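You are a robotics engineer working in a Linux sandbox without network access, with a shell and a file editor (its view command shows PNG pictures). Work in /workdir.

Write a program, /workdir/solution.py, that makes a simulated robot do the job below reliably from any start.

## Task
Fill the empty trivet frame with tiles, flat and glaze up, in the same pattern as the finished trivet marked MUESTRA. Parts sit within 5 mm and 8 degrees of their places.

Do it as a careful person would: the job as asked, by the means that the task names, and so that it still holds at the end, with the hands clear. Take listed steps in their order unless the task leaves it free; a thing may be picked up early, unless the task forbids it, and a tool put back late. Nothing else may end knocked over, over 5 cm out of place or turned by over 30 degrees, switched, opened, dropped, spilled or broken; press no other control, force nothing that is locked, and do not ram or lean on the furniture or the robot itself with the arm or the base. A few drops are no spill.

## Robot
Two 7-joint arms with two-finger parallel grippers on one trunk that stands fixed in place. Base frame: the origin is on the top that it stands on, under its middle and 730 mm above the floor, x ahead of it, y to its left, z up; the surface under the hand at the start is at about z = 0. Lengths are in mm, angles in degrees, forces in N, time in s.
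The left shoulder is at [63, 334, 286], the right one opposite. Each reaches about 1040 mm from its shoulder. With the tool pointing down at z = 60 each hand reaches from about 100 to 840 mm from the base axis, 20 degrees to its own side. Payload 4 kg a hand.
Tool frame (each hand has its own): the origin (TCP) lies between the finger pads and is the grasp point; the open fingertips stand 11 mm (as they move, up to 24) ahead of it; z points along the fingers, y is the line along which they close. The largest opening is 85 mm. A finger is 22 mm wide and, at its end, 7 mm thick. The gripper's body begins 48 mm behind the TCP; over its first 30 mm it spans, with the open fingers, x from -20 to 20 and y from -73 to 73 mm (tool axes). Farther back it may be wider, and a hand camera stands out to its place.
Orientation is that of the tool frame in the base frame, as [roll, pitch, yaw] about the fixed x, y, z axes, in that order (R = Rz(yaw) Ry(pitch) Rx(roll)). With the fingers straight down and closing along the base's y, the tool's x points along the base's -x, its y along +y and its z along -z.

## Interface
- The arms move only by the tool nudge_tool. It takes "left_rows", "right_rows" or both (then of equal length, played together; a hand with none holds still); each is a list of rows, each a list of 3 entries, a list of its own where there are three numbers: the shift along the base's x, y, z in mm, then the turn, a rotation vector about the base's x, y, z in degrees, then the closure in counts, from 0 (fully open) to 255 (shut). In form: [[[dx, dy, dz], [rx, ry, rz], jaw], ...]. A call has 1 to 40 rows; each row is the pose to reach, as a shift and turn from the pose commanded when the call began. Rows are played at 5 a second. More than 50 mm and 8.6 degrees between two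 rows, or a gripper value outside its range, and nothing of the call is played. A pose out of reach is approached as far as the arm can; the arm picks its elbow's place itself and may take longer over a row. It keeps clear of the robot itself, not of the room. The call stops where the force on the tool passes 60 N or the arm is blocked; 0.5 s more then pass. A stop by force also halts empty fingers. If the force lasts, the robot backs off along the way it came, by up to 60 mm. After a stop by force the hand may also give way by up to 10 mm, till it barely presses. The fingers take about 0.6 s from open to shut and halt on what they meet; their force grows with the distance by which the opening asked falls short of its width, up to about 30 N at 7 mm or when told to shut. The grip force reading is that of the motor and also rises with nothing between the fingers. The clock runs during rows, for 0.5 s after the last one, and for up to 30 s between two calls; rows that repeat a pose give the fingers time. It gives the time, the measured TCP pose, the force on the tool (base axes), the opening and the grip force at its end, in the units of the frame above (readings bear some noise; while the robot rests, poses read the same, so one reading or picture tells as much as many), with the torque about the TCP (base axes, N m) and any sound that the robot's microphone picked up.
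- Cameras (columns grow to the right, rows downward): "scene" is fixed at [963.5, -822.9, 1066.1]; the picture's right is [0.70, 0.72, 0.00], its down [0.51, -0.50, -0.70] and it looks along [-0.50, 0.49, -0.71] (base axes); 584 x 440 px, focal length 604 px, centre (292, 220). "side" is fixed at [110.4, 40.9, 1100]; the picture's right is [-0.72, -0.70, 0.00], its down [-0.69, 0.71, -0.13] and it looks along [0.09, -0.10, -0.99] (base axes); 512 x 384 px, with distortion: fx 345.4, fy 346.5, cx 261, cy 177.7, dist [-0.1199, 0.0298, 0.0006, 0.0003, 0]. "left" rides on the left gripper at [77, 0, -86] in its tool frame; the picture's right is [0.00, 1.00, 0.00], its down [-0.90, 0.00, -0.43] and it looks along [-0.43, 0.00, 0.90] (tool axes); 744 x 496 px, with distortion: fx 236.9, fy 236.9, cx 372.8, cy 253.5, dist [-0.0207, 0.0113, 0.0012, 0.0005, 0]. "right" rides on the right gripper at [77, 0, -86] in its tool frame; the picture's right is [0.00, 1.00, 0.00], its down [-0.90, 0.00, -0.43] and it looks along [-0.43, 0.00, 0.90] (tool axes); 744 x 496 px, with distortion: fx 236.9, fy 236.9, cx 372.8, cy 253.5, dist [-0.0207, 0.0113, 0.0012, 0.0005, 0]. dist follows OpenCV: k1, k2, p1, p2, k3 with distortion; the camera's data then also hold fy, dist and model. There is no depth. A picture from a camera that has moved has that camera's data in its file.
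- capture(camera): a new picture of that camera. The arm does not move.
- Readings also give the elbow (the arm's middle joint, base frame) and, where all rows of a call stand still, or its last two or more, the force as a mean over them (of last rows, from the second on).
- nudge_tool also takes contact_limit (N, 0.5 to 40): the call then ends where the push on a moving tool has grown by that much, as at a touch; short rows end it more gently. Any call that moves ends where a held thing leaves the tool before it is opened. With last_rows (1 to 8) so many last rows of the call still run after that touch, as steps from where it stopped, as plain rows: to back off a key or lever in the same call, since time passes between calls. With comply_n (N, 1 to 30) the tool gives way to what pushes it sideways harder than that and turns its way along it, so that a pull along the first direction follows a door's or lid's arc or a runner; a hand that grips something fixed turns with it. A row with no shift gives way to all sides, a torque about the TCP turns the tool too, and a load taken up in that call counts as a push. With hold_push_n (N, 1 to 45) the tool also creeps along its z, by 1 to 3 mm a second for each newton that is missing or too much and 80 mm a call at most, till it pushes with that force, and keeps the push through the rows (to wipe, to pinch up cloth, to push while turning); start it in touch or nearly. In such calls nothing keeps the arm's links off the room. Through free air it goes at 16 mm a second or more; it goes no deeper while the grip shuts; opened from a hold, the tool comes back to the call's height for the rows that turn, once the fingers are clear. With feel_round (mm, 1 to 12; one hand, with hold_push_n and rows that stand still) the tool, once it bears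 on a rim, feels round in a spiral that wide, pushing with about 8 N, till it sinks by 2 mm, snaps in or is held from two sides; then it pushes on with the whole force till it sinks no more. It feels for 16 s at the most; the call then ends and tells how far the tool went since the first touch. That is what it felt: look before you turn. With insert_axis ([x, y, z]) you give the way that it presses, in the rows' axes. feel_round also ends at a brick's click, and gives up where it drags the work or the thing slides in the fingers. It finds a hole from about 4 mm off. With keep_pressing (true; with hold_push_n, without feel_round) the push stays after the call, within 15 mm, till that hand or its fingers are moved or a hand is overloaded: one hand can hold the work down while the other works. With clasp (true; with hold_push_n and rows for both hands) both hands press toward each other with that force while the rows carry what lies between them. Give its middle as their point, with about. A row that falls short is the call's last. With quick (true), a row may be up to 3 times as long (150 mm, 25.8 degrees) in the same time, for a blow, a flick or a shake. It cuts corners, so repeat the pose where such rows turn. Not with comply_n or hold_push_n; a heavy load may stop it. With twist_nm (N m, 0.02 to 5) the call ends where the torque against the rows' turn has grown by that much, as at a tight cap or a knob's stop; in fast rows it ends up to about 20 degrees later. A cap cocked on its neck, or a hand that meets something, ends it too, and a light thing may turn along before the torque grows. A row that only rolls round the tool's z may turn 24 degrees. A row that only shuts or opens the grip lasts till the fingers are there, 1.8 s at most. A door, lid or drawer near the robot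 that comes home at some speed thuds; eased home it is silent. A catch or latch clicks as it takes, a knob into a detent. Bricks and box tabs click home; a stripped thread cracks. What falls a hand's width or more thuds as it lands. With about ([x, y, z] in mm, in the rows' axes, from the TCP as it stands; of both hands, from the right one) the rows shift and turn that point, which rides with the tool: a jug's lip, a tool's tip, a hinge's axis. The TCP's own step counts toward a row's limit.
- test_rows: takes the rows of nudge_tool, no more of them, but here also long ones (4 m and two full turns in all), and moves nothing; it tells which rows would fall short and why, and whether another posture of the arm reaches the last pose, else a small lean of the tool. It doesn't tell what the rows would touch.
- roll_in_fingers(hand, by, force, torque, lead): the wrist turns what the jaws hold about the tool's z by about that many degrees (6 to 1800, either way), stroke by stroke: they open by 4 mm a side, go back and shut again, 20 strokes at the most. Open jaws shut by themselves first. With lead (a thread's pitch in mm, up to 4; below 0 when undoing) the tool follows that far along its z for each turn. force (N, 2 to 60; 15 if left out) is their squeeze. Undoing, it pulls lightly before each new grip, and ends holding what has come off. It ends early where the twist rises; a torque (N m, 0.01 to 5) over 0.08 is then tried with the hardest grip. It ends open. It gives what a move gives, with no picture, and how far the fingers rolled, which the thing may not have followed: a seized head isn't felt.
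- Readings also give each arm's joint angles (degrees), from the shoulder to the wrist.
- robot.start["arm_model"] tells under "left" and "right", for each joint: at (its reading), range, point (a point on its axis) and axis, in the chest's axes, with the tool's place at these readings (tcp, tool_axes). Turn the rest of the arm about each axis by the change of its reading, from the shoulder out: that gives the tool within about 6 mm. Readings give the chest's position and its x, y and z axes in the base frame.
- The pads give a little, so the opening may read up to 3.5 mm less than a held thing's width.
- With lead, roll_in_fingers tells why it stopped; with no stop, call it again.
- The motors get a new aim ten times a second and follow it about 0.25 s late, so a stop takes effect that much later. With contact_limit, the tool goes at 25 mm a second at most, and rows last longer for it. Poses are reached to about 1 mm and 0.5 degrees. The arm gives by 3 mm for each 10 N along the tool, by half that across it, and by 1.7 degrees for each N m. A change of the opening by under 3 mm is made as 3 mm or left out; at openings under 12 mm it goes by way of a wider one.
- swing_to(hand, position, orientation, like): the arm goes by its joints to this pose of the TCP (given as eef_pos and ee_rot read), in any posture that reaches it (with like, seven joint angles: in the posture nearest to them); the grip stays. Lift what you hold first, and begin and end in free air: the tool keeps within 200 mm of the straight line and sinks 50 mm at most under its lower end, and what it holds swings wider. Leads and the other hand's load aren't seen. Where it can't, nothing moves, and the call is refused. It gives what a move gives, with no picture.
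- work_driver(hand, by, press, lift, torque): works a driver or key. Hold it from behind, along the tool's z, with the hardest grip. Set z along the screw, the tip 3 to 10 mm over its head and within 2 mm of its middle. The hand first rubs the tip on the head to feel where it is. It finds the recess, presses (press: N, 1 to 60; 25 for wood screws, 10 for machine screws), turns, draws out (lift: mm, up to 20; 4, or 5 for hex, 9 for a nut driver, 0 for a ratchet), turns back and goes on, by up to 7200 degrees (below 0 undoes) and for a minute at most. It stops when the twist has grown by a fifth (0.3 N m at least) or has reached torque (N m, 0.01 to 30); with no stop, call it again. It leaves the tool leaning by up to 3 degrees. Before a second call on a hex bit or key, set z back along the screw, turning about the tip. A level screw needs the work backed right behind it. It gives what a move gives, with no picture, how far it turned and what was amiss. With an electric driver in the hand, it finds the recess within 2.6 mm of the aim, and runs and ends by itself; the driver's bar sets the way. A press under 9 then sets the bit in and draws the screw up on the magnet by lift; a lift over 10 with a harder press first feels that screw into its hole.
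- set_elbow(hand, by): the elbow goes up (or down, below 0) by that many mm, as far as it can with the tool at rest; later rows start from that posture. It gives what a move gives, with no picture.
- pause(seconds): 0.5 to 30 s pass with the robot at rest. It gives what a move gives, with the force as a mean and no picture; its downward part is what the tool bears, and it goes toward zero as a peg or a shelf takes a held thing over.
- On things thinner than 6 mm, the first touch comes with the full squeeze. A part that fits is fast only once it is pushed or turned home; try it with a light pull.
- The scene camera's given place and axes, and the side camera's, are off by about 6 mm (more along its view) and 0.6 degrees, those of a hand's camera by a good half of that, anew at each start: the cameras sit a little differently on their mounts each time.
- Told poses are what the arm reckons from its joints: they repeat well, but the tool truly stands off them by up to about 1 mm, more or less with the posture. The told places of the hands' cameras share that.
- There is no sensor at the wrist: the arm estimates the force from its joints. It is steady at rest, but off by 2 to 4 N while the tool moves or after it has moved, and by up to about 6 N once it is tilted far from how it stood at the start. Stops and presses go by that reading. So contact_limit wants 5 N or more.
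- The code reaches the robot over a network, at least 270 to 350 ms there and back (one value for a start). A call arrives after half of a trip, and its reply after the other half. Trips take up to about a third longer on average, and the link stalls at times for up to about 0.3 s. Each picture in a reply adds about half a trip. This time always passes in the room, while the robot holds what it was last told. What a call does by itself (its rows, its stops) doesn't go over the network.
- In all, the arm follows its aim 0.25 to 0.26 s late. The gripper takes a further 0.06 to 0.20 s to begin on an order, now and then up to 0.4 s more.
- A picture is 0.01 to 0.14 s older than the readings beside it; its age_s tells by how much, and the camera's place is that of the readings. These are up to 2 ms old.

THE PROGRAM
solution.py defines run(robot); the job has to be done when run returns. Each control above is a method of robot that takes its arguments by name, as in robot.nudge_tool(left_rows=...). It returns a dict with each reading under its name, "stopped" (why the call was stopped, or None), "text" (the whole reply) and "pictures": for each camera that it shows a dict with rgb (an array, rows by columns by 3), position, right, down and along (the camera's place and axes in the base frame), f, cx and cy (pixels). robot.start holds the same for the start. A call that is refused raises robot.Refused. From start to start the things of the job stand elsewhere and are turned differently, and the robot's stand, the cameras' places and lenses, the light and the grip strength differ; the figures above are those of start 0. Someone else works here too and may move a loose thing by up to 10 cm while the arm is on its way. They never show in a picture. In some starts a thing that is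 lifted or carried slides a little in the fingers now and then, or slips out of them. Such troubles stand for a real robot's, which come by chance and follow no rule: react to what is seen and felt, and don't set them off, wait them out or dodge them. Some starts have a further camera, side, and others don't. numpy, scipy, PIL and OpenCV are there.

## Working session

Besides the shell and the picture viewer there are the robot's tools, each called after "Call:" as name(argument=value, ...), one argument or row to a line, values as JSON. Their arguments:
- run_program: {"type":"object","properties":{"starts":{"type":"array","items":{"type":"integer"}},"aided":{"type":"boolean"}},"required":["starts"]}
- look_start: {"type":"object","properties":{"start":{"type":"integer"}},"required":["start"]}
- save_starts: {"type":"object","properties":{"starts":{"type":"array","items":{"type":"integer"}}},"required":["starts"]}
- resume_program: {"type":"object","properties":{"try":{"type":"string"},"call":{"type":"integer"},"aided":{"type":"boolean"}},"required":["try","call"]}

Start 0 reads:
t: 0.0
left_eef_pos: [539.3, -59.8, 308.8]
left_ee_rot: [179.9, -0.1, 180.0]
left_contact_force: [0.0, 0.0, 0.0]
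left_moment: [-0.01, -0.01, 0.01]
left_opening: 85.3
left_grasp_force: 0.1
left_joint angles: [36.4, 47.4, -9.0, 34.4, 6.7, 98.6, 138.4]
left_elbow: [312.3, 151.0, 571.0]
right_eef_pos: [390.8, -564.9, 293.0]
right_ee_rot: [180.0, 0.0, -180.0]
right_contact_force: [-0.1, 0.1, 0.2]
right_moment: [-0.01, -0.03, 0.03]
right_opening: 85.3
right_grasp_force: 0.0
right_joint angles: [-17.7, 14.7, 23.2, 93.0, -6.0, 73.6, -138.1]
right_elbow: [162.0, -368.8, 691.9]
chest position: [0.1, 0.0, 285.7]
chest axes: [[1.0, -0.0002, 0.0], [0.0002, 1.0, 0.0], [0.0, 0.0, 1.0]]
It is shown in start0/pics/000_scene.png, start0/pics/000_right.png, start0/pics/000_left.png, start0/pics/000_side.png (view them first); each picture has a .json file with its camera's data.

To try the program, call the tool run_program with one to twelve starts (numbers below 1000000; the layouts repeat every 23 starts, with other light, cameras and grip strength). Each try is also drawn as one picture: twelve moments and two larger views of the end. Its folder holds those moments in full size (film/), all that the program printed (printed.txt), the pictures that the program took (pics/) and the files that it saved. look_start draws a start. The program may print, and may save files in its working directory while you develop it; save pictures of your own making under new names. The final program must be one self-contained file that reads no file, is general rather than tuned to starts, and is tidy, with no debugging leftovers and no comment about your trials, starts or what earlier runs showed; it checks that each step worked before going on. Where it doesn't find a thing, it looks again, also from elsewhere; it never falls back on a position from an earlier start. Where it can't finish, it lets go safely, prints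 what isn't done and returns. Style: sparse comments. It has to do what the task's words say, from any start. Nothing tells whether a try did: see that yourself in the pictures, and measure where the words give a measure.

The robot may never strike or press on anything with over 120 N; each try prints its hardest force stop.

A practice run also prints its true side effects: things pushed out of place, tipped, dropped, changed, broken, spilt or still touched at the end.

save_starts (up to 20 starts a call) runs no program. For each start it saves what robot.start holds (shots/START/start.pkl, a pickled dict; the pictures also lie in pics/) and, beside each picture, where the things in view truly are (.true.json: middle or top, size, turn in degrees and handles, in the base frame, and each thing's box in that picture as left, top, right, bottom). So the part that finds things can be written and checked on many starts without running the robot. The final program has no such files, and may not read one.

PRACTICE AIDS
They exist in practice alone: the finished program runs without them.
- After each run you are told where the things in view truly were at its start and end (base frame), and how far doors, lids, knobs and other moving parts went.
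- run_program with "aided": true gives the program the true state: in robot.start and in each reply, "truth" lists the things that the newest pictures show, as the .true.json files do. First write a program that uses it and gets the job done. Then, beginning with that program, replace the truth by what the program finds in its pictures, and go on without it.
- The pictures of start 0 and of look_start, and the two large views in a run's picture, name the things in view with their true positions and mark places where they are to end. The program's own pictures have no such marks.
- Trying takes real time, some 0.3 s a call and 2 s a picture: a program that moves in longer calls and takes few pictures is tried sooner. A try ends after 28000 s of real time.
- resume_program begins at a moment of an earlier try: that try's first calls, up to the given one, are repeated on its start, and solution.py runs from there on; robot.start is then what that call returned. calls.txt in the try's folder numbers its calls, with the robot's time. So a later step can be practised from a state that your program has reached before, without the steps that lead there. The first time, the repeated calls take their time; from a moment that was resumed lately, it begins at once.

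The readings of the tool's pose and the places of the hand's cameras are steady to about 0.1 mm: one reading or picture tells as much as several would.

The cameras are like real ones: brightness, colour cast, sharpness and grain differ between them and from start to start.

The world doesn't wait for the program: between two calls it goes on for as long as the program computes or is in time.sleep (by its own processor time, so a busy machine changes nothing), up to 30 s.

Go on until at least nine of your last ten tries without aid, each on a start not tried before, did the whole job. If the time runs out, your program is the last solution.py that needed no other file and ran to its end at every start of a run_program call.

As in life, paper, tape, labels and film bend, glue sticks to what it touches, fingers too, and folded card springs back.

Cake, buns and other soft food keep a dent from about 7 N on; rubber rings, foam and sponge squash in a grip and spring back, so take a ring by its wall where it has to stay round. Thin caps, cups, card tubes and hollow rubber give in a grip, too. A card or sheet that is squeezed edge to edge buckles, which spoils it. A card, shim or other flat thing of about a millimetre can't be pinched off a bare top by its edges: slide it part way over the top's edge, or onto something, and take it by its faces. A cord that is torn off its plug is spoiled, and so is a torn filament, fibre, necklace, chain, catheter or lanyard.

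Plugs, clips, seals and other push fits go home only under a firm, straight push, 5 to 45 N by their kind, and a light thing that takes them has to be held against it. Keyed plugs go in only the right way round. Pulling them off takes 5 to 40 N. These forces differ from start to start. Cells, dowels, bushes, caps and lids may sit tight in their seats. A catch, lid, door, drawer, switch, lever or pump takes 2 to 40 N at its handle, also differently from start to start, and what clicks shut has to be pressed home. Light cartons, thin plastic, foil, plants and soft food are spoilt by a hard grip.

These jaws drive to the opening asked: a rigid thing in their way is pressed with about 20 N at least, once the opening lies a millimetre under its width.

```bash
cd /workdir; ls -laR . | head -50; cat start0/pics/*.json; nproc; python3 -c "import cv2,scipy,numpy;print(cv2.__version__,scipy.__version__,numpy.__version__)"
```

```text
.:
total 16
drwxr-xr-x  4 agent agent 4096 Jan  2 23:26 .
drwxr-xr-x 22 root  root  4096 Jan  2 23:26 ..
drwxr-xr-x  2 agent agent 4096 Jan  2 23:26 pics
drwxr-xr-x  3 agent agent 4096 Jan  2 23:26 start0

./pics:
total 8
drwxr-xr-x 2 agent agent 4096 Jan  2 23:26 .
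drwxr-xr-x 4 agent agent 4096 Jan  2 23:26 ..

./start0:
total 12
drwxr-xr-x 3 agent agent 4096 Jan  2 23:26 .
drwxr-xr-x 4 agent agent 4096 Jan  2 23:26 ..
drwxr-xr-x 2 agent agent 4096 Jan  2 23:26 pics

./start0/pics:
total 1844
drwxr-xr-x 2 agent agent   4096 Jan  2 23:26 .
drwxr-xr-x 3 agent agent   4096 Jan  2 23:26 ..
-rw-r--r-- 1 agent agent    271 Jan  1  1970 000_left.json
-rw-r--r-- 1 agent agent 458736 Jan  1  1970 000_left.png
-rw-r--r-- 1 agent agent    272 Jan  1  1970 000_right.json
-rw-r--r-- 1 agent agent 565893 Jan  1  1970 000_right.png
-rw-r--r-- 1 agent agent    195 Jan  1  1970 000_scene.json
-rw-r--r-- 1 agent agent 496188 Jan  1  1970 000_scene.png
-rw-r--r-- 1 agent agent    273 Jan  1  1970 000_side.json
-rw-r--r-- 1 agent agent 335655 Jan  1  1970 000_side.png
{"position": [462.5, -59.5, 395.4], "right": [-0.0007, 1.0, 0.0026], "down": [0.9037, -0.0005, 0.4284], "along": [0.4284, 0.0026, -0.9037], "f": 236.9, "cx": 372.8, "cy": 253.5, "fy": 236.9, "dist": [-0.0207, 0.0113, 0.0012, 0.0005, 0], "model": "radial", "age_s": 0.025}{"position": [314.5, -565.4, 379.4], "right": [-0.0001, 1.0, 0.0006], "down": [0.9029, -0.0001, 0.4299], "along": [0.4299, 0.0005, -0.9029], "f": 236.9, "cx": 372.8, "cy": 253.5, "fy": 236.9, "dist": [-0.0207, 0.0113, 0.0012, 0.0005, 0], "model": "radial", "age_s": 0.044}{"position": [963.5, -822.9, 1066.1], "right": [0.699, 0.7152, 0.0], "down": [0.5089, -0.4974, -0.7025], "along": [-0.5024, 0.4911, -0.7116], "f": 604.4, "cx": 292.0, "cy": 220.0, "age_s": 0.058}{"position": [110.4, 40.9, 1100.0], "right": [-0.7188, -0.6953, 0.0], "down": [-0.6889, 0.7122, -0.1349], "along": [0.0938, -0.097, -0.9909], "f": 345.4, "cx": 261.0, "cy": 177.7, "fy": 346.5, "dist": [-0.1199, 0.0298, 0.0006, 0.0003, 0], "model": "radial", "age_s":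 0.111}2
4.12.0 1.16.1 2.3.5
```

View /workdir/start0/pics/000_scene.png

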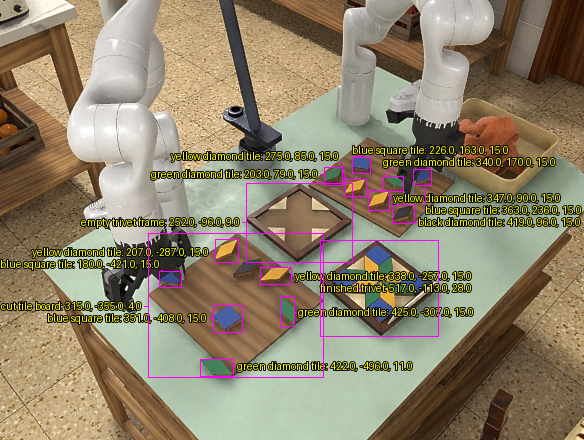

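View /workdir/start0/pics/000_right.png

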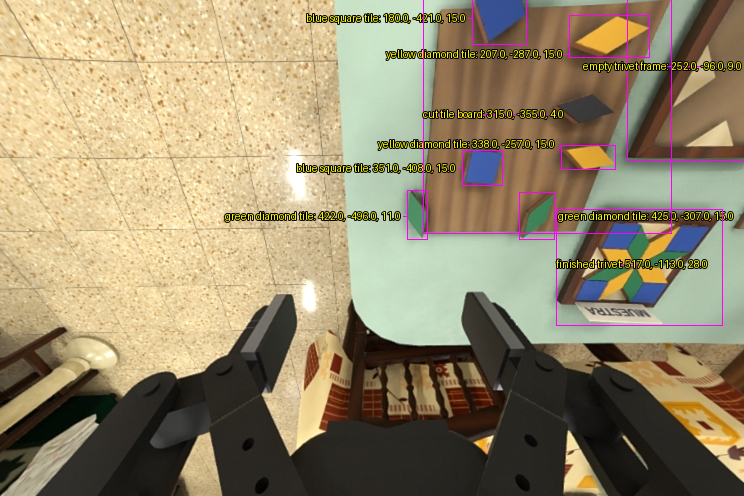

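View /workdir/start0/pics/000_left.png

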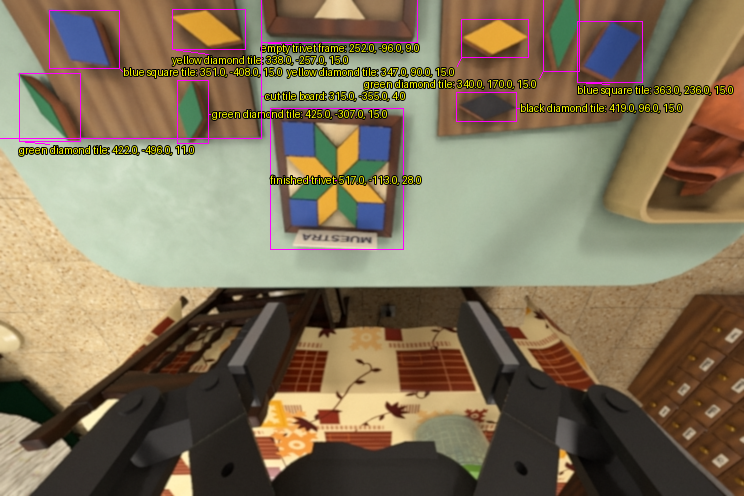

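View /workdir/start0/pics/000_side.png

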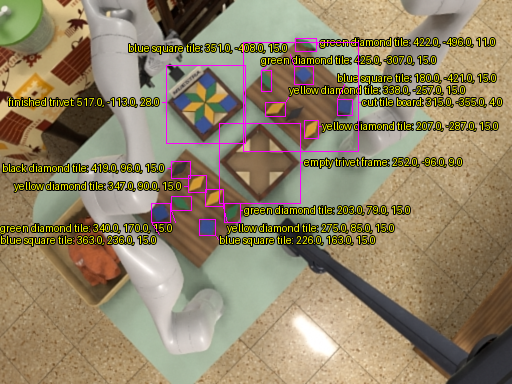

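Call:
save_starts(
  starts=[0,1,2,3,4,5,6,7,8,9,10,11,12,13,14,15,16,17,18,19],
)

```text
shots/0: start.pkl, pics/000_scene.true.json, pics/000_right.true.json, pics/000_left.true.json, pics/000_side.true.json
shots/1: start.pkl, pics/000_scene.true.json, pics/000_right.true.json, pics/000_left.true.json, pics/000_side.true.json
shots/2: start.pkl, pics/000_scene.true.json, pics/000_right.true.json, pics/000_left.true.json, pics/000_side.true.json
shots/3: start.pkl, pics/000_scene.true.json, pics/000_right.true.json, pics/000_left.true.json, pics/000_side.true.json
shots/4: start.pkl, pics/000_scene.true.json, pics/000_right.true.json, pics/000_left.true.json, pics/000_side.true.json
shots/5: start.pkl, pics/000_scene.true.json, pics/000_right.true.json, pics/000_left.true.json, pics/000_side.true.json
shots/6: start.pkl, pics/000_scene.true.json, pics/000_right.true.json, pics/000_left.true.json, pics/000_side.true.json
shots/7: start.pkl, pics/000_scene.true.json, pics/000_right.true.json, pics/000_left.true.json, pics/000_side.true.json
shots/8: start.pkl, pics/000_scene.true.json, pics/000_right.true.json, pics/000_left.true.json, pics/000_side.true.json
shots/9: start.pkl, pics/000_scene.true.json, pics/000_right.true.json, pics/000_left.true.json, pics/000_side.true.json
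shots/10: start.pkl, pics/000_scene.true.json, pics/000_right.true.json, pics/000_left.true.json, pics/000_side.true.json
shots/11: start.pkl, pics/000_scene.true.json, pics/000_right.true.json, pics/000_left.true.json, pics/000_side.true.json
shots/12: start.pkl, pics/000_scene.true.json, pics/000_right.true.json, pics/000_left.true.json, pics/000_side.true.json
shots/13: start.pkl, pics/000_scene.true.json, pics/000_right.true.json, pics/000_left.true.json, pics/000_side.true.json
shots/14: start.pkl, pics/000_scene.true.json, pics/000_right.true.json, pics/000_left.true.json, pics/000_side.true.json
shots/15: start.pkl, pics/000_scene.true.json, pics/000_right.true.json, pics/000_left.true.json, pics/000_side.true.json
shots/16: start.pkl, pics/000_scene.true.json, pics/000_right.true.json, pics/000_left.true.json, pics/000_side.true.json
shots/17: start.pkl, pics/000_scene.true.json, pics/000_right.true.json, pics/000_left.true.json, pics/000_side.true.json
shots/18: start.pkl, pics/000_scene.true.json, pics/000_right.true.json, pics/000_left.true.json, pics/000_side.true.json
shots/19: start.pkl, pics/000_scene.true.json, pics/000_right.true.json, pics/000_left.true.json, pics/000_side.true.json
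```

Call:
save_starts(
  starts=[20,21,22,23,24,25,26,27,28,29,30,31,32,33,34,35,36,37,38,39],
)

```text
shots/20: start.pkl, pics/000_scene.true.json, pics/000_right.true.json, pics/000_left.true.json, pics/000_side.true.json
shots/21: start.pkl, pics/000_scene.true.json, pics/000_right.true.json, pics/000_left.true.json, pics/000_side.true.json
shots/22: start.pkl, pics/000_scene.true.json, pics/000_right.true.json, pics/000_left.true.json, pics/000_side.true.json
shots/23: start.pkl, pics/000_scene.true.json, pics/000_right.true.json, pics/000_left.true.json, pics/000_side.true.json
shots/24: start.pkl, pics/000_scene.true.json, pics/000_right.true.json, pics/000_left.true.json, pics/000_side.true.json
shots/25: start.pkl, pics/000_scene.true.json, pics/000_right.true.json, pics/000_left.true.json, pics/000_side.true.json
shots/26: start.pkl, pics/000_scene.true.json, pics/000_right.true.json, pics/000_left.true.json, pics/000_side.true.json
shots/27: start.pkl, pics/000_scene.true.json, pics/000_right.true.json, pics/000_left.true.json, pics/000_side.true.json
shots/28: start.pkl, pics/000_scene.true.json, pics/000_right.true.json, pics/000_left.true.json, pics/000_side.true.json
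shots/29: start.pkl, pics/000_scene.true.json, pics/000_right.true.json, pics/000_left.true.json, pics/000_side.true.json
shots/30: start.pkl, pics/000_scene.true.json, pics/000_right.true.json, pics/000_left.true.json, pics/000_side.true.json
shots/31: start.pkl, pics/000_scene.true.json, pics/000_right.true.json, pics/000_left.true.json, pics/000_side.true.json
shots/32: start.pkl, pics/000_scene.true.json, pics/000_right.true.json, pics/000_left.true.json, pics/000_side.true.json
shots/33: start.pkl, pics/000_scene.true.json, pics/000_right.true.json, pics/000_left.true.json, pics/000_side.true.json
shots/34: start.pkl, pics/000_scene.true.json, pics/000_right.true.json, pics/000_left.true.json, pics/000_side.true.json
shots/35: start.pkl, pics/000_scene.true.json, pics/000_right.true.json, pics/000_left.true.json, pics/000_side.true.json
shots/36: start.pkl, pics/000_scene.true.json, pics/000_right.true.json, pics/000_left.true.json, pics/000_side.true.json
shots/37: start.pkl, pics/000_scene.true.json, pics/000_right.true.json, pics/000_left.true.json, pics/000_side.true.json
shots/38: start.pkl, pics/000_scene.true.json, pics/000_right.true.json, pics/000_left.true.json, pics/000_side.true.json
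shots/39: start.pkl, pics/000_scene.true.json, pics/000_right.true.json, pics/000_left.true.json, pics/000_side.true.json
```

```bash
cd /workdir; ls shots/0 shots/0/pics; cat shots/0/pics/000_scene.true.json; echo; python3 -c "
import pickle
d=pickle.load(open('shots/0/start.pkl','rb'))
for k,v in d.items():
    if k!='pictures': print(k,':',v)
for k,v in d['pictures'].items(): print(k,{a:(b if a!='rgb' else b.shape) for a,b in v.items()})
"
```

```text
shots/0:
pics
start.pkl

shots/0/pics:
000_left.json
000_left.png
000_left.true.json
000_right.json
000_right.png
000_right.true.json
000_scene.json
000_scene.png
000_scene.true.json
000_side.json
000_side.png
000_side.true.json
{"time_s": 0.0, "things": [{"name": "empty trivet frame", "centre": [252.0, -96.0, 9.0], "size": [182.0, 182.0, 17.0], "yaw": -92.0, "tilt": 0, "foot_top_z": [0.0, 17.0], "box": [246, 183, 352, 262]}, {"name": "green diamond tile", "centre": [203.0, 79.0, 15.0], "size": [78.0, 32.0, 14.0], "yaw": -86.0, "tilt": 0, "foot_top_z": [8.0, 22.0], "box": [324, 167, 342, 185]}, {"name": "yellow diamond tile", "centre": [338.0, -257.0, 15.0], "size": [78.0, 32.0, 14.0], "yaw": 75.0, "tilt": 0, "foot_top_z": [8.0, 22.0], "box": [260, 267, 291, 284]}, {"name": "green diamond tile", "centre": [425.0, -307.0, 15.0], "size": [78.0, 32.0, 14.0], "yaw": -22.0, "tilt": 0, "foot_top_z": [8.0, 22.0], "box": [280, 296, 294, 326]}, {"name": "yellow diamond tile", "centre": [347.0, 90.0, 15.0], "size": [78.0, 32.0, 14.0], "yaw": -90.0, "tilt": 0, "foot_top_z": [8.0, 22.0], "box": [368, 191, 389, 210]}, {"name": "green diamond tile", "centre": [340.0, 170.0, 15.0], "size": [78.0, 32.0, 14.0], "yaw": -171.0, "tilt": 0, "foot_top_z": [8.0, 22.0], "box": [383, 176, 403, 191]}, {"name": "yellow diamond tile", "centre": [207.0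, -287.0, 15.0], "size": [78.0, 32.0, 14.0], "yaw": -83.0, "tilt": 0, "foot_top_z": [8.0, 22.0], "box": [215, 239, 238, 262]}, {"name": "green diamond tile", "centre": [422.0, -496.0, 11.0], "size": [78.0, 32.0, 14.0], "yaw": -164.0, "tilt": 20, "foot_top_z": [-4.0, 27.0], "box": [200, 359, 233, 376]}, {"name": "yellow diamond tile", "centre": [275.0, 85.0, 15.0], "size": [78.0, 32.0, 14.0], "yaw": -92.0, "tilt": 0, "foot_top_z": [8.0, 22.0], "box": [345, 179, 366, 196]}, {"name": "blue square tile", "centre": [226.0, 163.0, 15.0], "size": [43.0, 43.0, 14.0], "yaw": 124.0, "tilt": 0, "foot_top_z": [8.0, 22.0], "box": [352, 157, 370, 173]}, {"name": "blue square tile", "centre": [363.0, 236.0, 15.0], "size": [43.0, 43.0, 14.0], "yaw": 71.0, "tilt": 0, "foot_top_z": [8.0, 22.0], "box": [413, 169, 431, 185]}, {"name": "blue square tile", "centre": [180.0, -421.0, 15.0], "size": [43.0, 43.0, 14.0], "yaw": 32.0, "tilt": 0, "foot_top_z": [8.0, 22.0], "box": [159, 271, 181, 287]}, {"name": "blue square tile", "centre": [351.0, -408.0, 15.0], "size": [43.0, 43.0, 14.0], "yaw": -6.0, "tilt": 0, "foot_top_z": [8.0, 22.0], "box": [213, 305, 242, 332]}, {"name": "finished trivet", "centre": [517.0, -113.0, 28.0], "size": [182.0, 188.0, 56.0], "yaw": -93.0, "tilt": 0, "foot_top_z": [0.0, 56.0], "box": [320, 240, 438, 336]}, {"name": "black diamond tile", "centre": [419.0, 96.0, 15.0], "size": [78.0, 32.0, 14.0], "yaw": -93.0, "tilt": 0, "foot_top_z": [8.0, 22.0], "box": [392, 205, 414, 223]}, {"name": "cut tile board", "centre": [315.0, -355.0, 4.0], "size": [260.0, 280.0, 8.0], "yaw": -90.0, "tilt": 0, "foot_top_z": [0.0, 8.0], "box": [148, 233, 323, 377]}]}
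stopped : None
text : t: 0.0
left_eef_pos: [539.3, -59.8, 308.8]
left_ee_rot: [179.9, -0.1, 180.0]
left_contact_force: [0.0, 0.0, 0.0]
left_moment: [-0.01, -0.01, 0.01]
left_opening: 85.3
left_grasp_force: 0.1
left_joint angles: [36.4, 47.4, -9.0, 34.4, 6.7, 98.6, 138.4]
left_elbow: [312.3, 151.0, 571.0]
right_eef_pos: [390.8, -564.9, 293.0]
right_ee_rot: [180.0, 0.0, -180.0]
right_contact_force: [-0.1, 0.1, 0.2]
right_moment: [-0.01, -0.03, 0.03]
right_opening: 85.3
right_grasp_force: 0.0
right_joint angles: [-17.7, 14.7, 23.2, 93.0, -6.0, 73.6, -138.1]
right_elbow: [162.0, -368.8, 691.9]
chest position: [0.1, 0.0, 285.7]
chest axes: [[1.0, -0.0002, 0.0], [0.0002, 1.0, 0.0], [0.0, 0.0, 1.0]]
t : 0.0
left_eef_pos : [539.3, -59.8, 308.8]
left_ee_rot : [179.9, -0.1, 180.0]
left_contact_force : [0.0, 0.0, 0.0]
left_moment : [-0.01, -0.01, 0.01]
left_opening : 85.3
left_grasp_force : 0.1
left_joint angles : [36.4, 47.4, -9.0, 34.4, 6.7, 98.6, 138.4]
left_elbow : [312.3, 151.0, 571.0]
right_eef_pos : [390.8, -564.9, 293.0]
right_ee_rot : [180.0, 0.0, -180.0]
right_contact_force : [-0.1, 0.1, 0.2]
right_moment : [-0.01, -0.03, 0.03]
right_opening : 85.3
right_grasp_force : 0.0
right_joint angles : [-17.7, 14.7, 23.2, 93.0, -6.0, 73.6, -138.1]
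right_elbow : [162.0, -368.8, 691.9]
chest position : [0.1, 0.0, 285.7]
chest axes : [[1.0, -0.0002, 0.0], [0.0002, 1.0, 0.0], [0.0, 0.0, 1.0]]
arm_model : {'left': {'at': [36.43, 47.41, -9.03, 34.42, 6.75, 98.64, 138.4], 'range': [[-175.0, 175.0], [-126.0, 126.0], [-175.0, 175.0], [2.0, 145.0], [-175.0, 175.0], [-117.0, 117.0], [-175.0, 175.0]], 'point': [[60.0, 330.0, -128.3], [63.2, 334.3, 0.0], [191.6, 247.5, 142.4], [311.9, 150.8, 285.5], [461.9, 9.3, 316.9], [540.1, -60.3, 332.5], [539.7, -60.0, 165.1]], 'axis': [[0.0, 0.0, -1.0], [0.5939, 0.8046, 0.0], [0.5924, -0.4372, 0.6767], [0.672, 0.7315, -0.1156], [0.7399, -0.6564, 0.1473], [0.6636, 0.7481, 0.0006], [-0.0018, 0.0025, -1.0]], 'slides': [False, False, False, False, False, False, False], 'tcp': [539.5, -59.7, 23.0], 'tool_axes': [[-1.0, -0.0005, 0.0018], [-0.0005, 1.0, 0.0025], [-0.0018, 0.0025, -1.0]]}, 'right': {'at': [-17.69, 14.69, 23.19, 92.99, -5.99, 73.58, -138.1], 'range': [[-175.0, 175.0], [-126.0, 126.0], [-175.0, 175.0], [2.0, 145.0], [-175.0, 175.0], [-117.0, 117.0], [-175.0, 175.0]], 'point': [[60.0, -330.0, -128.3], [58.4, -335.1, 0.0], [107.3, -357.4, 203.5], [162.2, -368.8, 406.4], [315.1, -497.4, 346.7], [390.8, -565.2, 316.7], [390.9, -564.9, 149.3]], 'axis': [[0.0, 0.0, 1.0], [0.3039, 0.9527, 0.0], [-0.2416, 0.0771, -0.9673], [0.6423, 0.7599, -0.0999], [-0.7138, 0.6405, 0.2832], [0.6679, 0.7442, 0.0002], [0.0002, -0.0005, 1.0]], 'slides': [False, False, False, False, False, False, False], 'tcp': [390.8, -564.9, 7.2], 'tool_axes': [[-1.0, 0.0001, 0.0002], [0.0001, 1.0, 0.0005], [-0.0002, 0.0005, -1.0]]}}
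scene {'position': array([ 963.5, -822.9, 1066.1]), 'right': array([0.699 , 0.7152, 0.    ]), 'down': array([ 0.5089, -0.4974, -0.7025]), 'along': array([-0.5024,  0.4911, -0.7116]), 'f': 604.4, 'cx': 292.0, 'cy': 220.0, 'age_s': 0.058, 'rgb': (440, 584, 3)}
right {'position': array([ 314.5, -565.4,  379.4]), 'right': array([-1.e-04,  1.e+00,  6.e-04]), 'down': array([ 9.029e-01, -1.000e-04,  4.299e-01]), 'along': array([ 4.299e-01,  5.000e-04, -9.029e-01]), 'f': 236.9, 'cx': 372.8, 'cy': 253.5, 'fy': 236.9, 'dist': array([-0.0207,  0.0113,  0.0012,  0.0005,  0.    ]), 'model': 'radial', 'age_s': 0.044, 'rgb': (496, 744, 3)}
left {'position': array([462.5, -59.5, 395.4]), 'right': array([-7.0e-04,  1.0e+00,  2.6e-03]), 'down': array([ 9.037e-01, -5.000e-04,  4.284e-01]), 'along': array([ 0.4284,  0.0026, -0.9037]), 'f': 236.9, 'cx': 372.8, 'cy': 253.5, 'fy': 236.9, 'dist': array([-0.0207,  0.0113,  0.0012,  0.0005,  0.    ]), 'model': 'radial', 'age_s': 0.025, 'rgb': (496, 744, 3)}
side {'position': array([ 110.4,   40.9, 1100. ]), 'right': array([-0.7188, -0.6953,  0.    ]), 'down': array([-0.6889,  0.7122, -0.1349]), 'along': array([ 0.0938, -0.097 , -0.9909]), 'f': 345.4, 'cx': 261.0, 'cy': 177.7, 'fy': 346.5, 'dist': array([-0.1199,  0.0298,  0.0006,  0.0003,  0.    ]), 'model': 'radial', 'age_s': 0.111, 'rgb': (384, 512, 3)}
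```

```bash
cd /workdir; mkdir -p v; cat > mont.py <<'E'
import pickle,cv2,numpy as np,json
def L(s): return pickle.load(open(f'shots/{s}/start.pkl','rb'))
for g in range(2):
    ims=[]
    for s in range(g*12,g*12+12):
        im=L(s)['pictures']['scene']['rgb'][...,::-1].copy()
        im=cv2.resize(im,(584,440))
        cv2.putText(im,str(s),(5,25),0,0.9,(0,0,255),2)
        ims.append(im)
    cv2.imwrite(f'v/m{g}.png',np.vstack([np.hstack(ims[i:i+3]) for i in range(0,12,3)]))
for s in range(40):
    d=L(s)
    print(s,d['left_eef_pos'],d['left_ee_rot'],d['right_eef_pos'],d['right_ee_rot'],d['chest position'],{k:(v['rgb'].shape[:2],v['f'],v['position'].round().tolist() if k in('scene','side') else '') for k,v in d['pictures'].items()})
E
python3 mont.py
```

```text
0 [539.3, -59.8, 308.8] [179.9, -0.1, 180.0] [390.8, -564.9, 293.0] [180.0, 0.0, -180.0] [0.1, 0.0, 285.7] {'scene': ((440, 584), 604.4, [964.0, -823.0, 1066.0]), 'right': ((496, 744), 236.9, ''), 'left': ((496, 744), 236.9, ''), 'side': ((384, 512), 345.4, [110.0, 41.0, 1100.0])}
1 [542.5, -31.1, 288.4] [180.0, 0.0, -180.0] [432.0, -615.9, 240.4] [-180.0, 0.0, -180.0] [0.2, -0.1, 285.7] {'scene': ((440, 584), 462.5, [834.0, -659.0, 806.0]), 'right': ((496, 744), 236.9, ''), 'left': ((496, 744), 236.9, ''), 'side': ((384, 512), 372.1, [160.0, -58.0, 1133.0])}
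2 [373.7, -44.7, 260.8] [180.0, 0.0, -179.9] [478.9, -593.9, 246.0] [180.0, 0.0, 179.9] [0.0, -0.0, 285.9] {'scene': ((440, 584), 545.7, [978.0, 295.0, 647.0]), 'right': ((496, 744), 236.9, ''), 'left': ((496, 744), 236.9, ''), 'side': ((384, 512), 488.9, [686.0, 29.0, 1417.0])}
3 [450.4, -91.6, 242.4] [-179.9, 0.0, 179.9] [432.7, -615.8, 258.6] [180.0, 0.0, -180.0] [0.1, 0.0, 285.8] {'scene': ((440, 584), 575.9, [1043.0, -547.0, 676.0]), 'right': ((496, 744), 236.9, ''), 'left': ((496, 744), 236.9, ''), 'side': ((384, 512), 488.9, [611.0, 68.0, 1449.0])}
4 [538.7, -72.6, 310.7] [-180.0, 0.0, 179.9] [465.1, -511.9, 247.3] [-179.9, 0.0, 179.9] [0.1, -0.1, 285.8] {'scene': ((440, 584), 557.5, [446.0, 584.0, 768.0]), 'right': ((496, 744), 236.9, ''), 'left': ((496, 744), 236.9, ''), 'side': ((384, 512), 410.4, [-9.0, 83.0, 1073.0])}
5 [376.4, -1.5, 275.6] [-180.0, 0.0, -180.0] [455.6, -598.7, 281.8] [180.0, -0.1, 180.0] [-0.2, 0.0, 285.7] {'scene': ((440, 584), 538.4, [985.0, 173.0, 779.0]), 'right': ((496, 744), 236.9, ''), 'left': ((496, 744), 236.9, ''), 'side': ((384, 512), 488.9, [54.0, -590.0, 1397.0])}
6 [376.5, -9.8, 255.7] [-179.9, 0.1, -179.9] [404.9, -362.8, 302.0] [180.0, 0.1, 180.0] [-0.1, -0.1, 285.7] {'scene': ((440, 584), 502.4, [927.0, 55.0, 812.0]), 'right': ((496, 744), 236.9, ''), 'left': ((496, 744), 236.9, ''), 'side': ((384, 512), 345.4, [182.0, -353.0, 1042.0])}
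7 [543.2, -6.4, 330.2] [-180.0, 0.0, 180.0] [443.1, -491.9, 267.9] [-180.0, 0.0, 180.0] [0.1, 0.1, 285.7] {'scene': ((440, 584), 434.3, [165.0, -801.0, 882.0]), 'right': ((496, 744), 236.9, ''), 'left': ((496, 744), 236.9, ''), 'side': ((384, 512), 369.6, [265.0, 3.0, 1107.0])}
8 [543.2, -11.6, 336.6] [180.0, 0.0, -180.0] [414.4, -479.9, 278.4] [-180.0, 0.0, 179.9] [0.0, 0.0, 285.6] {'scene': ((440, 584), 527.3, [917.0, -574.0, 839.0]), 'right': ((496, 744), 236.9, ''), 'left': ((496, 744), 236.9, ''), 'side': ((384, 512), 423.1, [317.0, 31.0, 1124.0])}
9 [542.8, -25.5, 329.7] [180.0, 0.0, 180.0] [403.6, -479.8, 348.5] [-180.0, 0.0, -180.0] [-0.1, 0.1, 285.9] {'scene': ((440, 584), 604.4, [1038.0, -638.0, 1160.0]), 'right': ((496, 744), 236.9, ''), 'left': ((496, 744), 236.9, ''), 'side': ((384, 512), 394.9, [363.0, -90.0, 1155.0])}
10 [372.0, -54.2, 242.4] [180.0, -0.1, -180.0] [421.2, -479.5, 277.7] [180.0, 0.0, -180.0] [0.2, 0.0, 285.8] {'scene': ((440, 584), 604.4, [1320.0, -567.0, 897.0]), 'right': ((496, 744), 236.9, ''), 'left': ((496, 744), 236.9, ''), 'side': ((384, 512), 413.4, [486.0, -459.0, 1448.0])}
11 [452.1, -85.2, 336.0] [-179.9, 0.0, 180.0] [429.3, -618.0, 288.0] [-180.0, 0.0, -180.0] [-0.2, -0.0, 285.8] {'scene': ((440, 584), 494.4, [1143.0, -153.0, 704.0]), 'right': ((496, 744), 236.9, ''), 'left': ((496, 744), 236.9, ''), 'side': ((384, 512), 306.1, [175.0, -7.0, 1140.0])}
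12 [536.4, -88.1, 262.9] [179.9, 0.0, 180.0] [412.7, -531.7, 269.9] [-179.9, 0.1, -180.0] [-0.0, 0.1, 285.7] {'scene': ((440, 584), 514.8, [864.0, -720.0, 746.0]), 'right': ((496, 744), 236.9, ''), 'left': ((496, 744), 236.9, ''), 'side': ((384, 512), 423.1, [481.0, -276.0, 1116.0])}
13 [373.5, -43.0, 272.8] [-180.0, 0.0, 180.0] [440.8, -610.1, 299.5] [180.0, 0.1, 180.0] [-0.1, -0.0, 285.8] {'scene': ((440, 584), 604.4, [1018.0, -1015.0, 848.0]), 'right': ((496, 744), 236.9, ''), 'left': ((496, 744), 236.9, ''), 'side': ((384, 512), 488.9, [546.0, -51.0, 1452.0])}
14 [538.2, -73.8, 313.5] [180.0, 0.0, 179.9] [394.3, -604.2, 302.7] [-180.0, 0.0, 180.0] [0.1, -0.0, 285.7] {'scene': ((440, 584), 497.6, [1154.0, -100.0, 643.0]), 'right': ((496, 744), 236.9, ''), 'left': ((496, 744), 236.9, ''), 'side': ((384, 512), 482.3, [182.0, -202.0, 1147.0])}
15 [452.8, -78.9, 343.1] [-180.0, 0.0, 179.9] [399.0, -483.4, 328.3] [179.9, 0.1, -180.0] [0.2, -0.1, 285.8] {'scene': ((440, 584), 521.8, [877.0, -242.0, 986.0]), 'right': ((496, 744), 236.9, ''), 'left': ((496, 744), 236.9, ''), 'side': ((384, 512), 488.9, [597.0, 204.0, 1430.0])}
16 [451.6, -86.1, 280.8] [-180.0, 0.0, 180.0] [390.1, -513.6, 305.0] [180.0, 0.0, -180.0] [-0.0, 0.2, 285.7] {'scene': ((440, 584), 506.0, [1056.0, -80.0, 777.0]), 'right': ((496, 744), 236.9, ''), 'left': ((496, 744), 236.9, ''), 'side': ((384, 512), 488.9, [718.0, -116.0, 1429.0])}
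17 [374.4, -38.1, 343.7] [-180.0, 0.0, -179.9] [400.1, -614.6, 315.6] [180.0, 0.0, -179.9] [-0.2, -0.0, 285.8] {'scene': ((440, 584), 553.3, [970.0, -44.0, 920.0]), 'right': ((496, 744), 236.9, ''), 'left': ((496, 744), 236.9, ''), 'side': ((384, 512), 488.9, [722.0, -242.0, 1468.0])}
18 [375.1, -32.7, 326.8] [-179.9, 0.0, 180.0] [431.6, -492.4, 279.5] [-180.0, 0.1, -180.0] [-0.0, -0.0, 285.7] {'scene': ((440, 584), 604.4, [1100.0, 256.0, 1110.0]), 'right': ((496, 744), 236.9, ''), 'left': ((496, 744), 236.9, ''), 'side': ((384, 512), 375.9, [567.0, -485.0, 1075.0])}
19 [374.0, -36.4, 240.5] [179.9, 0.0, 179.9] [403.6, -476.7, 281.3] [-180.0, 0.0, 180.0] [-0.0, 0.0, 285.9] {'scene': ((440, 584), 506.7, [881.0, 184.0, 776.0]), 'right': ((496, 744), 236.9, ''), 'left': ((496, 744), 236.9, ''), 'side': ((384, 512), 477.1, [357.0, 80.0, 1430.0])}
20 [451.0, 91.5, 308.2] [-180.0, 0.1, 180.0] [457.5, -293.7, 345.7] [180.0, 0.0, 179.9] [0.0, 0.0, 285.8] {'scene': ((440, 584), 464.8, [338.0, 644.0, 869.0]), 'right': ((496, 744), 236.9, ''), 'left': ((496, 744), 236.9, ''), 'side': ((384, 512), 407.1, [18.0, -258.0, 1060.0])}
21 [373.3, -50.2, 347.7] [-180.0, 0.0, -180.0] [445.2, -629.4, 294.1] [-179.9, 0.0, -179.9] [-0.0, 0.1, 285.9] {'scene': ((440, 584), 526.3, [853.0, 16.0, 935.0]), 'right': ((496, 744), 236.9, ''), 'left': ((496, 744), 236.9, ''), 'side': ((384, 512), 488.9, [588.0, -484.0, 1453.0])}
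22 [373.3, -45.3, 268.9] [180.0, -0.1, -180.0] [509.2, -546.5, 255.3] [180.0, -0.1, -180.0] [-0.1, -0.3, 285.8] {'scene': ((440, 584), 524.6, [1051.0, -181.0, 788.0]), 'right': ((496, 744), 236.9, ''), 'left': ((496, 744), 236.9, ''), 'side': ((384, 512), 488.9, [-121.0, -393.0, 1422.0])}
23 [543.3, -22.5, 296.2] [-180.0, 0.0, 180.0] [441.7, -465.4, 253.9] [-180.0, 0.0, 179.9] [0.1, -0.0, 285.8] {'scene': ((440, 584), 543.1, [915.0, -340.0, 839.0]), 'right': ((496, 744), 236.9, ''), 'left': ((496, 744), 236.9, ''), 'side': ((384, 512), 320.0, [186.0, -18.0, 1107.0])}
24 [542.9, -18.3, 322.4] [180.0, 0.0, 180.0] [435.0, -614.2, 258.2] [180.0, 0.0, -180.0] [0.2, 0.0, 285.8] {'scene': ((440, 584), 504.4, [824.0, -443.0, 933.0]), 'right': ((496, 744), 236.9, ''), 'left': ((496, 744), 236.9, ''), 'side': ((384, 512), 450.1, [256.0, -102.0, 1144.0])}
25 [376.2, -4.1, 275.6] [-180.0, 0.0, 179.9] [467.0, -486.6, 293.2] [-180.0, 0.0, 179.9] [0.1, -0.0, 285.8] {'scene': ((440, 584), 480.9, [758.0, 135.0, 960.0]), 'right': ((496, 744), 236.9, ''), 'left': ((496, 744), 236.9, ''), 'side': ((384, 512), 488.9, [394.0, 188.0, 1447.0])}
26 [373.1, -48.3, 341.2] [180.0, 0.0, -180.0] [471.6, -508.0, 328.1] [180.0, 0.0, -180.0] [0.1, 0.0, 285.8] {'scene': ((440, 584), 604.4, [850.0, 486.0, 647.0]), 'right': ((496, 744), 236.9, ''), 'left': ((496, 744), 236.9, ''), 'side': ((384, 512), 486.3, [613.0, 26.0, 1078.0])}
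27 [372.4, -53.9, 241.7] [-180.0, 0.0, -180.0] [438.8, -630.3, 301.5] [-180.0, 0.0, 179.9] [0.0, 0.0, 286.0] {'scene': ((440, 584), 604.4, [1131.0, 407.0, 986.0]), 'right': ((496, 744), 236.9, ''), 'left': ((496, 744), 236.9, ''), 'side': ((384, 512), 488.9, [554.0, -58.0, 1459.0])}
28 [373.1, -47.7, 280.6] [-179.9, 0.0, -180.0] [396.8, -485.4, 348.1] [179.9, 0.0, 180.0] [0.1, -0.0, 286.0] {'scene': ((440, 584), 604.4, [1087.0, -294.0, 697.0]), 'right': ((496, 744), 236.9, ''), 'left': ((496, 744), 236.9, ''), 'side': ((384, 512), 488.9, [414.0, -36.0, 1478.0])}
29 [542.4, 34.3, 310.2] [-180.0, 0.0, 180.0] [460.1, -372.0, 244.4] [180.0, 0.0, 180.0] [0.2, -0.0, 286.0] {'scene': ((440, 584), 604.4, [1287.0, -305.0, 865.0]), 'right': ((496, 744), 236.9, ''), 'left': ((496, 744), 236.9, ''), 'side': ((384, 512), 346.2, [-23.0, 102.0, 1064.0])}
30 [536.6, -86.3, 293.0] [-179.9, 0.0, -179.9] [394.2, -551.0, 337.1] [180.0, 0.0, -180.0] [0.0, -0.0, 285.7] {'scene': ((440, 584), 408.2, [564.0, -717.0, 902.0]), 'right': ((496, 744), 236.9, ''), 'left': ((496, 744), 236.9, ''), 'side': ((384, 512), 345.9, [170.0, -84.0, 1114.0])}
31 [376.6, -3.9, 347.3] [-179.9, 0.0, -180.0] [395.8, -541.9, 293.9] [-180.0, 0.0, -180.0] [-0.1, 0.1, 285.9] {'scene': ((440, 584), 530.4, [1122.0, -357.0, 677.0]), 'right': ((496, 744), 236.9, ''), 'left': ((496, 744), 236.9, ''), 'side': ((384, 512), 312.4, [256.0, -66.0, 1143.0])}
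32 [375.6, -19.5, 271.0] [-180.0, 0.0, 180.0] [426.3, -634.4, 273.7] [180.0, 0.0, 180.0] [-0.0, 0.0, 285.9] {'scene': ((440, 584), 458.3, [1038.0, -60.0, 740.0]), 'right': ((496, 744), 236.9, ''), 'left': ((496, 744), 236.9, ''), 'side': ((384, 512), 393.7, [408.0, -127.0, 1151.0])}
33 [376.1, -20.4, 247.3] [180.0, 0.0, 180.0] [492.0, -560.7, 305.7] [180.0, 0.1, 180.0] [0.1, 0.1, 285.7] {'scene': ((440, 584), 604.4, [1138.0, 532.0, 880.0]), 'right': ((496, 744), 236.9, ''), 'left': ((496, 744), 236.9, ''), 'side': ((384, 512), 420.5, [305.0, -45.0, 1132.0])}
34 [539.2, -64.7, 315.3] [180.0, 0.0, 179.9] [524.7, -568.3, 246.0] [-180.0, 0.1, -180.0] [-0.1, 0.2, 285.8] {'scene': ((440, 584), 441.5, [292.0, -942.0, 829.0]), 'right': ((496, 744), 236.9, ''), 'left': ((496, 744), 236.9, ''), 'side': ((384, 512), 488.9, [-184.0, -362.0, 1413.0])}
35 [375.9, -4.7, 275.5] [-179.9, 0.0, -179.9] [343.7, -527.3, 258.9] [-180.0, -0.2, -179.8] [-0.0, 0.2, 285.7] {'scene': ((440, 584), 531.8, [982.0, 285.0, 664.0]), 'right': ((496, 744), 236.9, ''), 'left': ((496, 744), 236.9, ''), 'side': ((384, 512), 451.9, [250.0, -144.0, 1133.0])}
36 [581.7, -22.1, 244.9] [179.9, 0.0, 179.9] [404.3, -470.5, 302.3] [180.0, -0.1, 179.9] [0.1, 0.1, 285.7] {'scene': ((440, 584), 471.2, [780.0, -792.0, 682.0]), 'right': ((496, 744), 236.9, ''), 'left': ((496, 744), 236.9, ''), 'side': ((384, 512), 438.7, [612.0, -257.0, 1066.0])}
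37 [542.9, -27.8, 291.1] [180.0, 0.0, 180.0] [435.8, -587.8, 282.5] [-180.0, 0.0, 180.0] [0.1, 0.0, 285.8] {'scene': ((440, 584), 494.5, [1149.0, -82.0, 648.0]), 'right': ((496, 744), 236.9, ''), 'left': ((496, 744), 236.9, ''), 'side': ((384, 512), 464.5, [471.0, -281.0, 1134.0])}
38 [543.2, -6.3, 342.3] [180.0, -0.1, 180.0] [473.1, -561.2, 250.0] [-180.0, 0.0, 180.0] [0.1, 0.0, 285.8] {'scene': ((440, 584), 573.7, [879.0, -283.0, 982.0]), 'right': ((496, 744), 236.9, ''), 'left': ((496, 744), 236.9, ''), 'side': ((384, 512), 488.9, [122.0, -485.0, 1481.0])}
39 [542.6, -12.6, 312.5] [-180.0, -0.1, 179.7] [484.8, -575.3, 260.3] [180.0, 0.0, 180.0] [-0.1, 0.0, 285.9] {'scene': ((440, 584), 473.5, [900.0, -500.0, 857.0]), 'right': ((496, 744), 236.9, ''), 'left': ((496, 744), 236.9, ''), 'side': ((384, 512), 374.5, [155.0, 25.0, 1119.0])}
```

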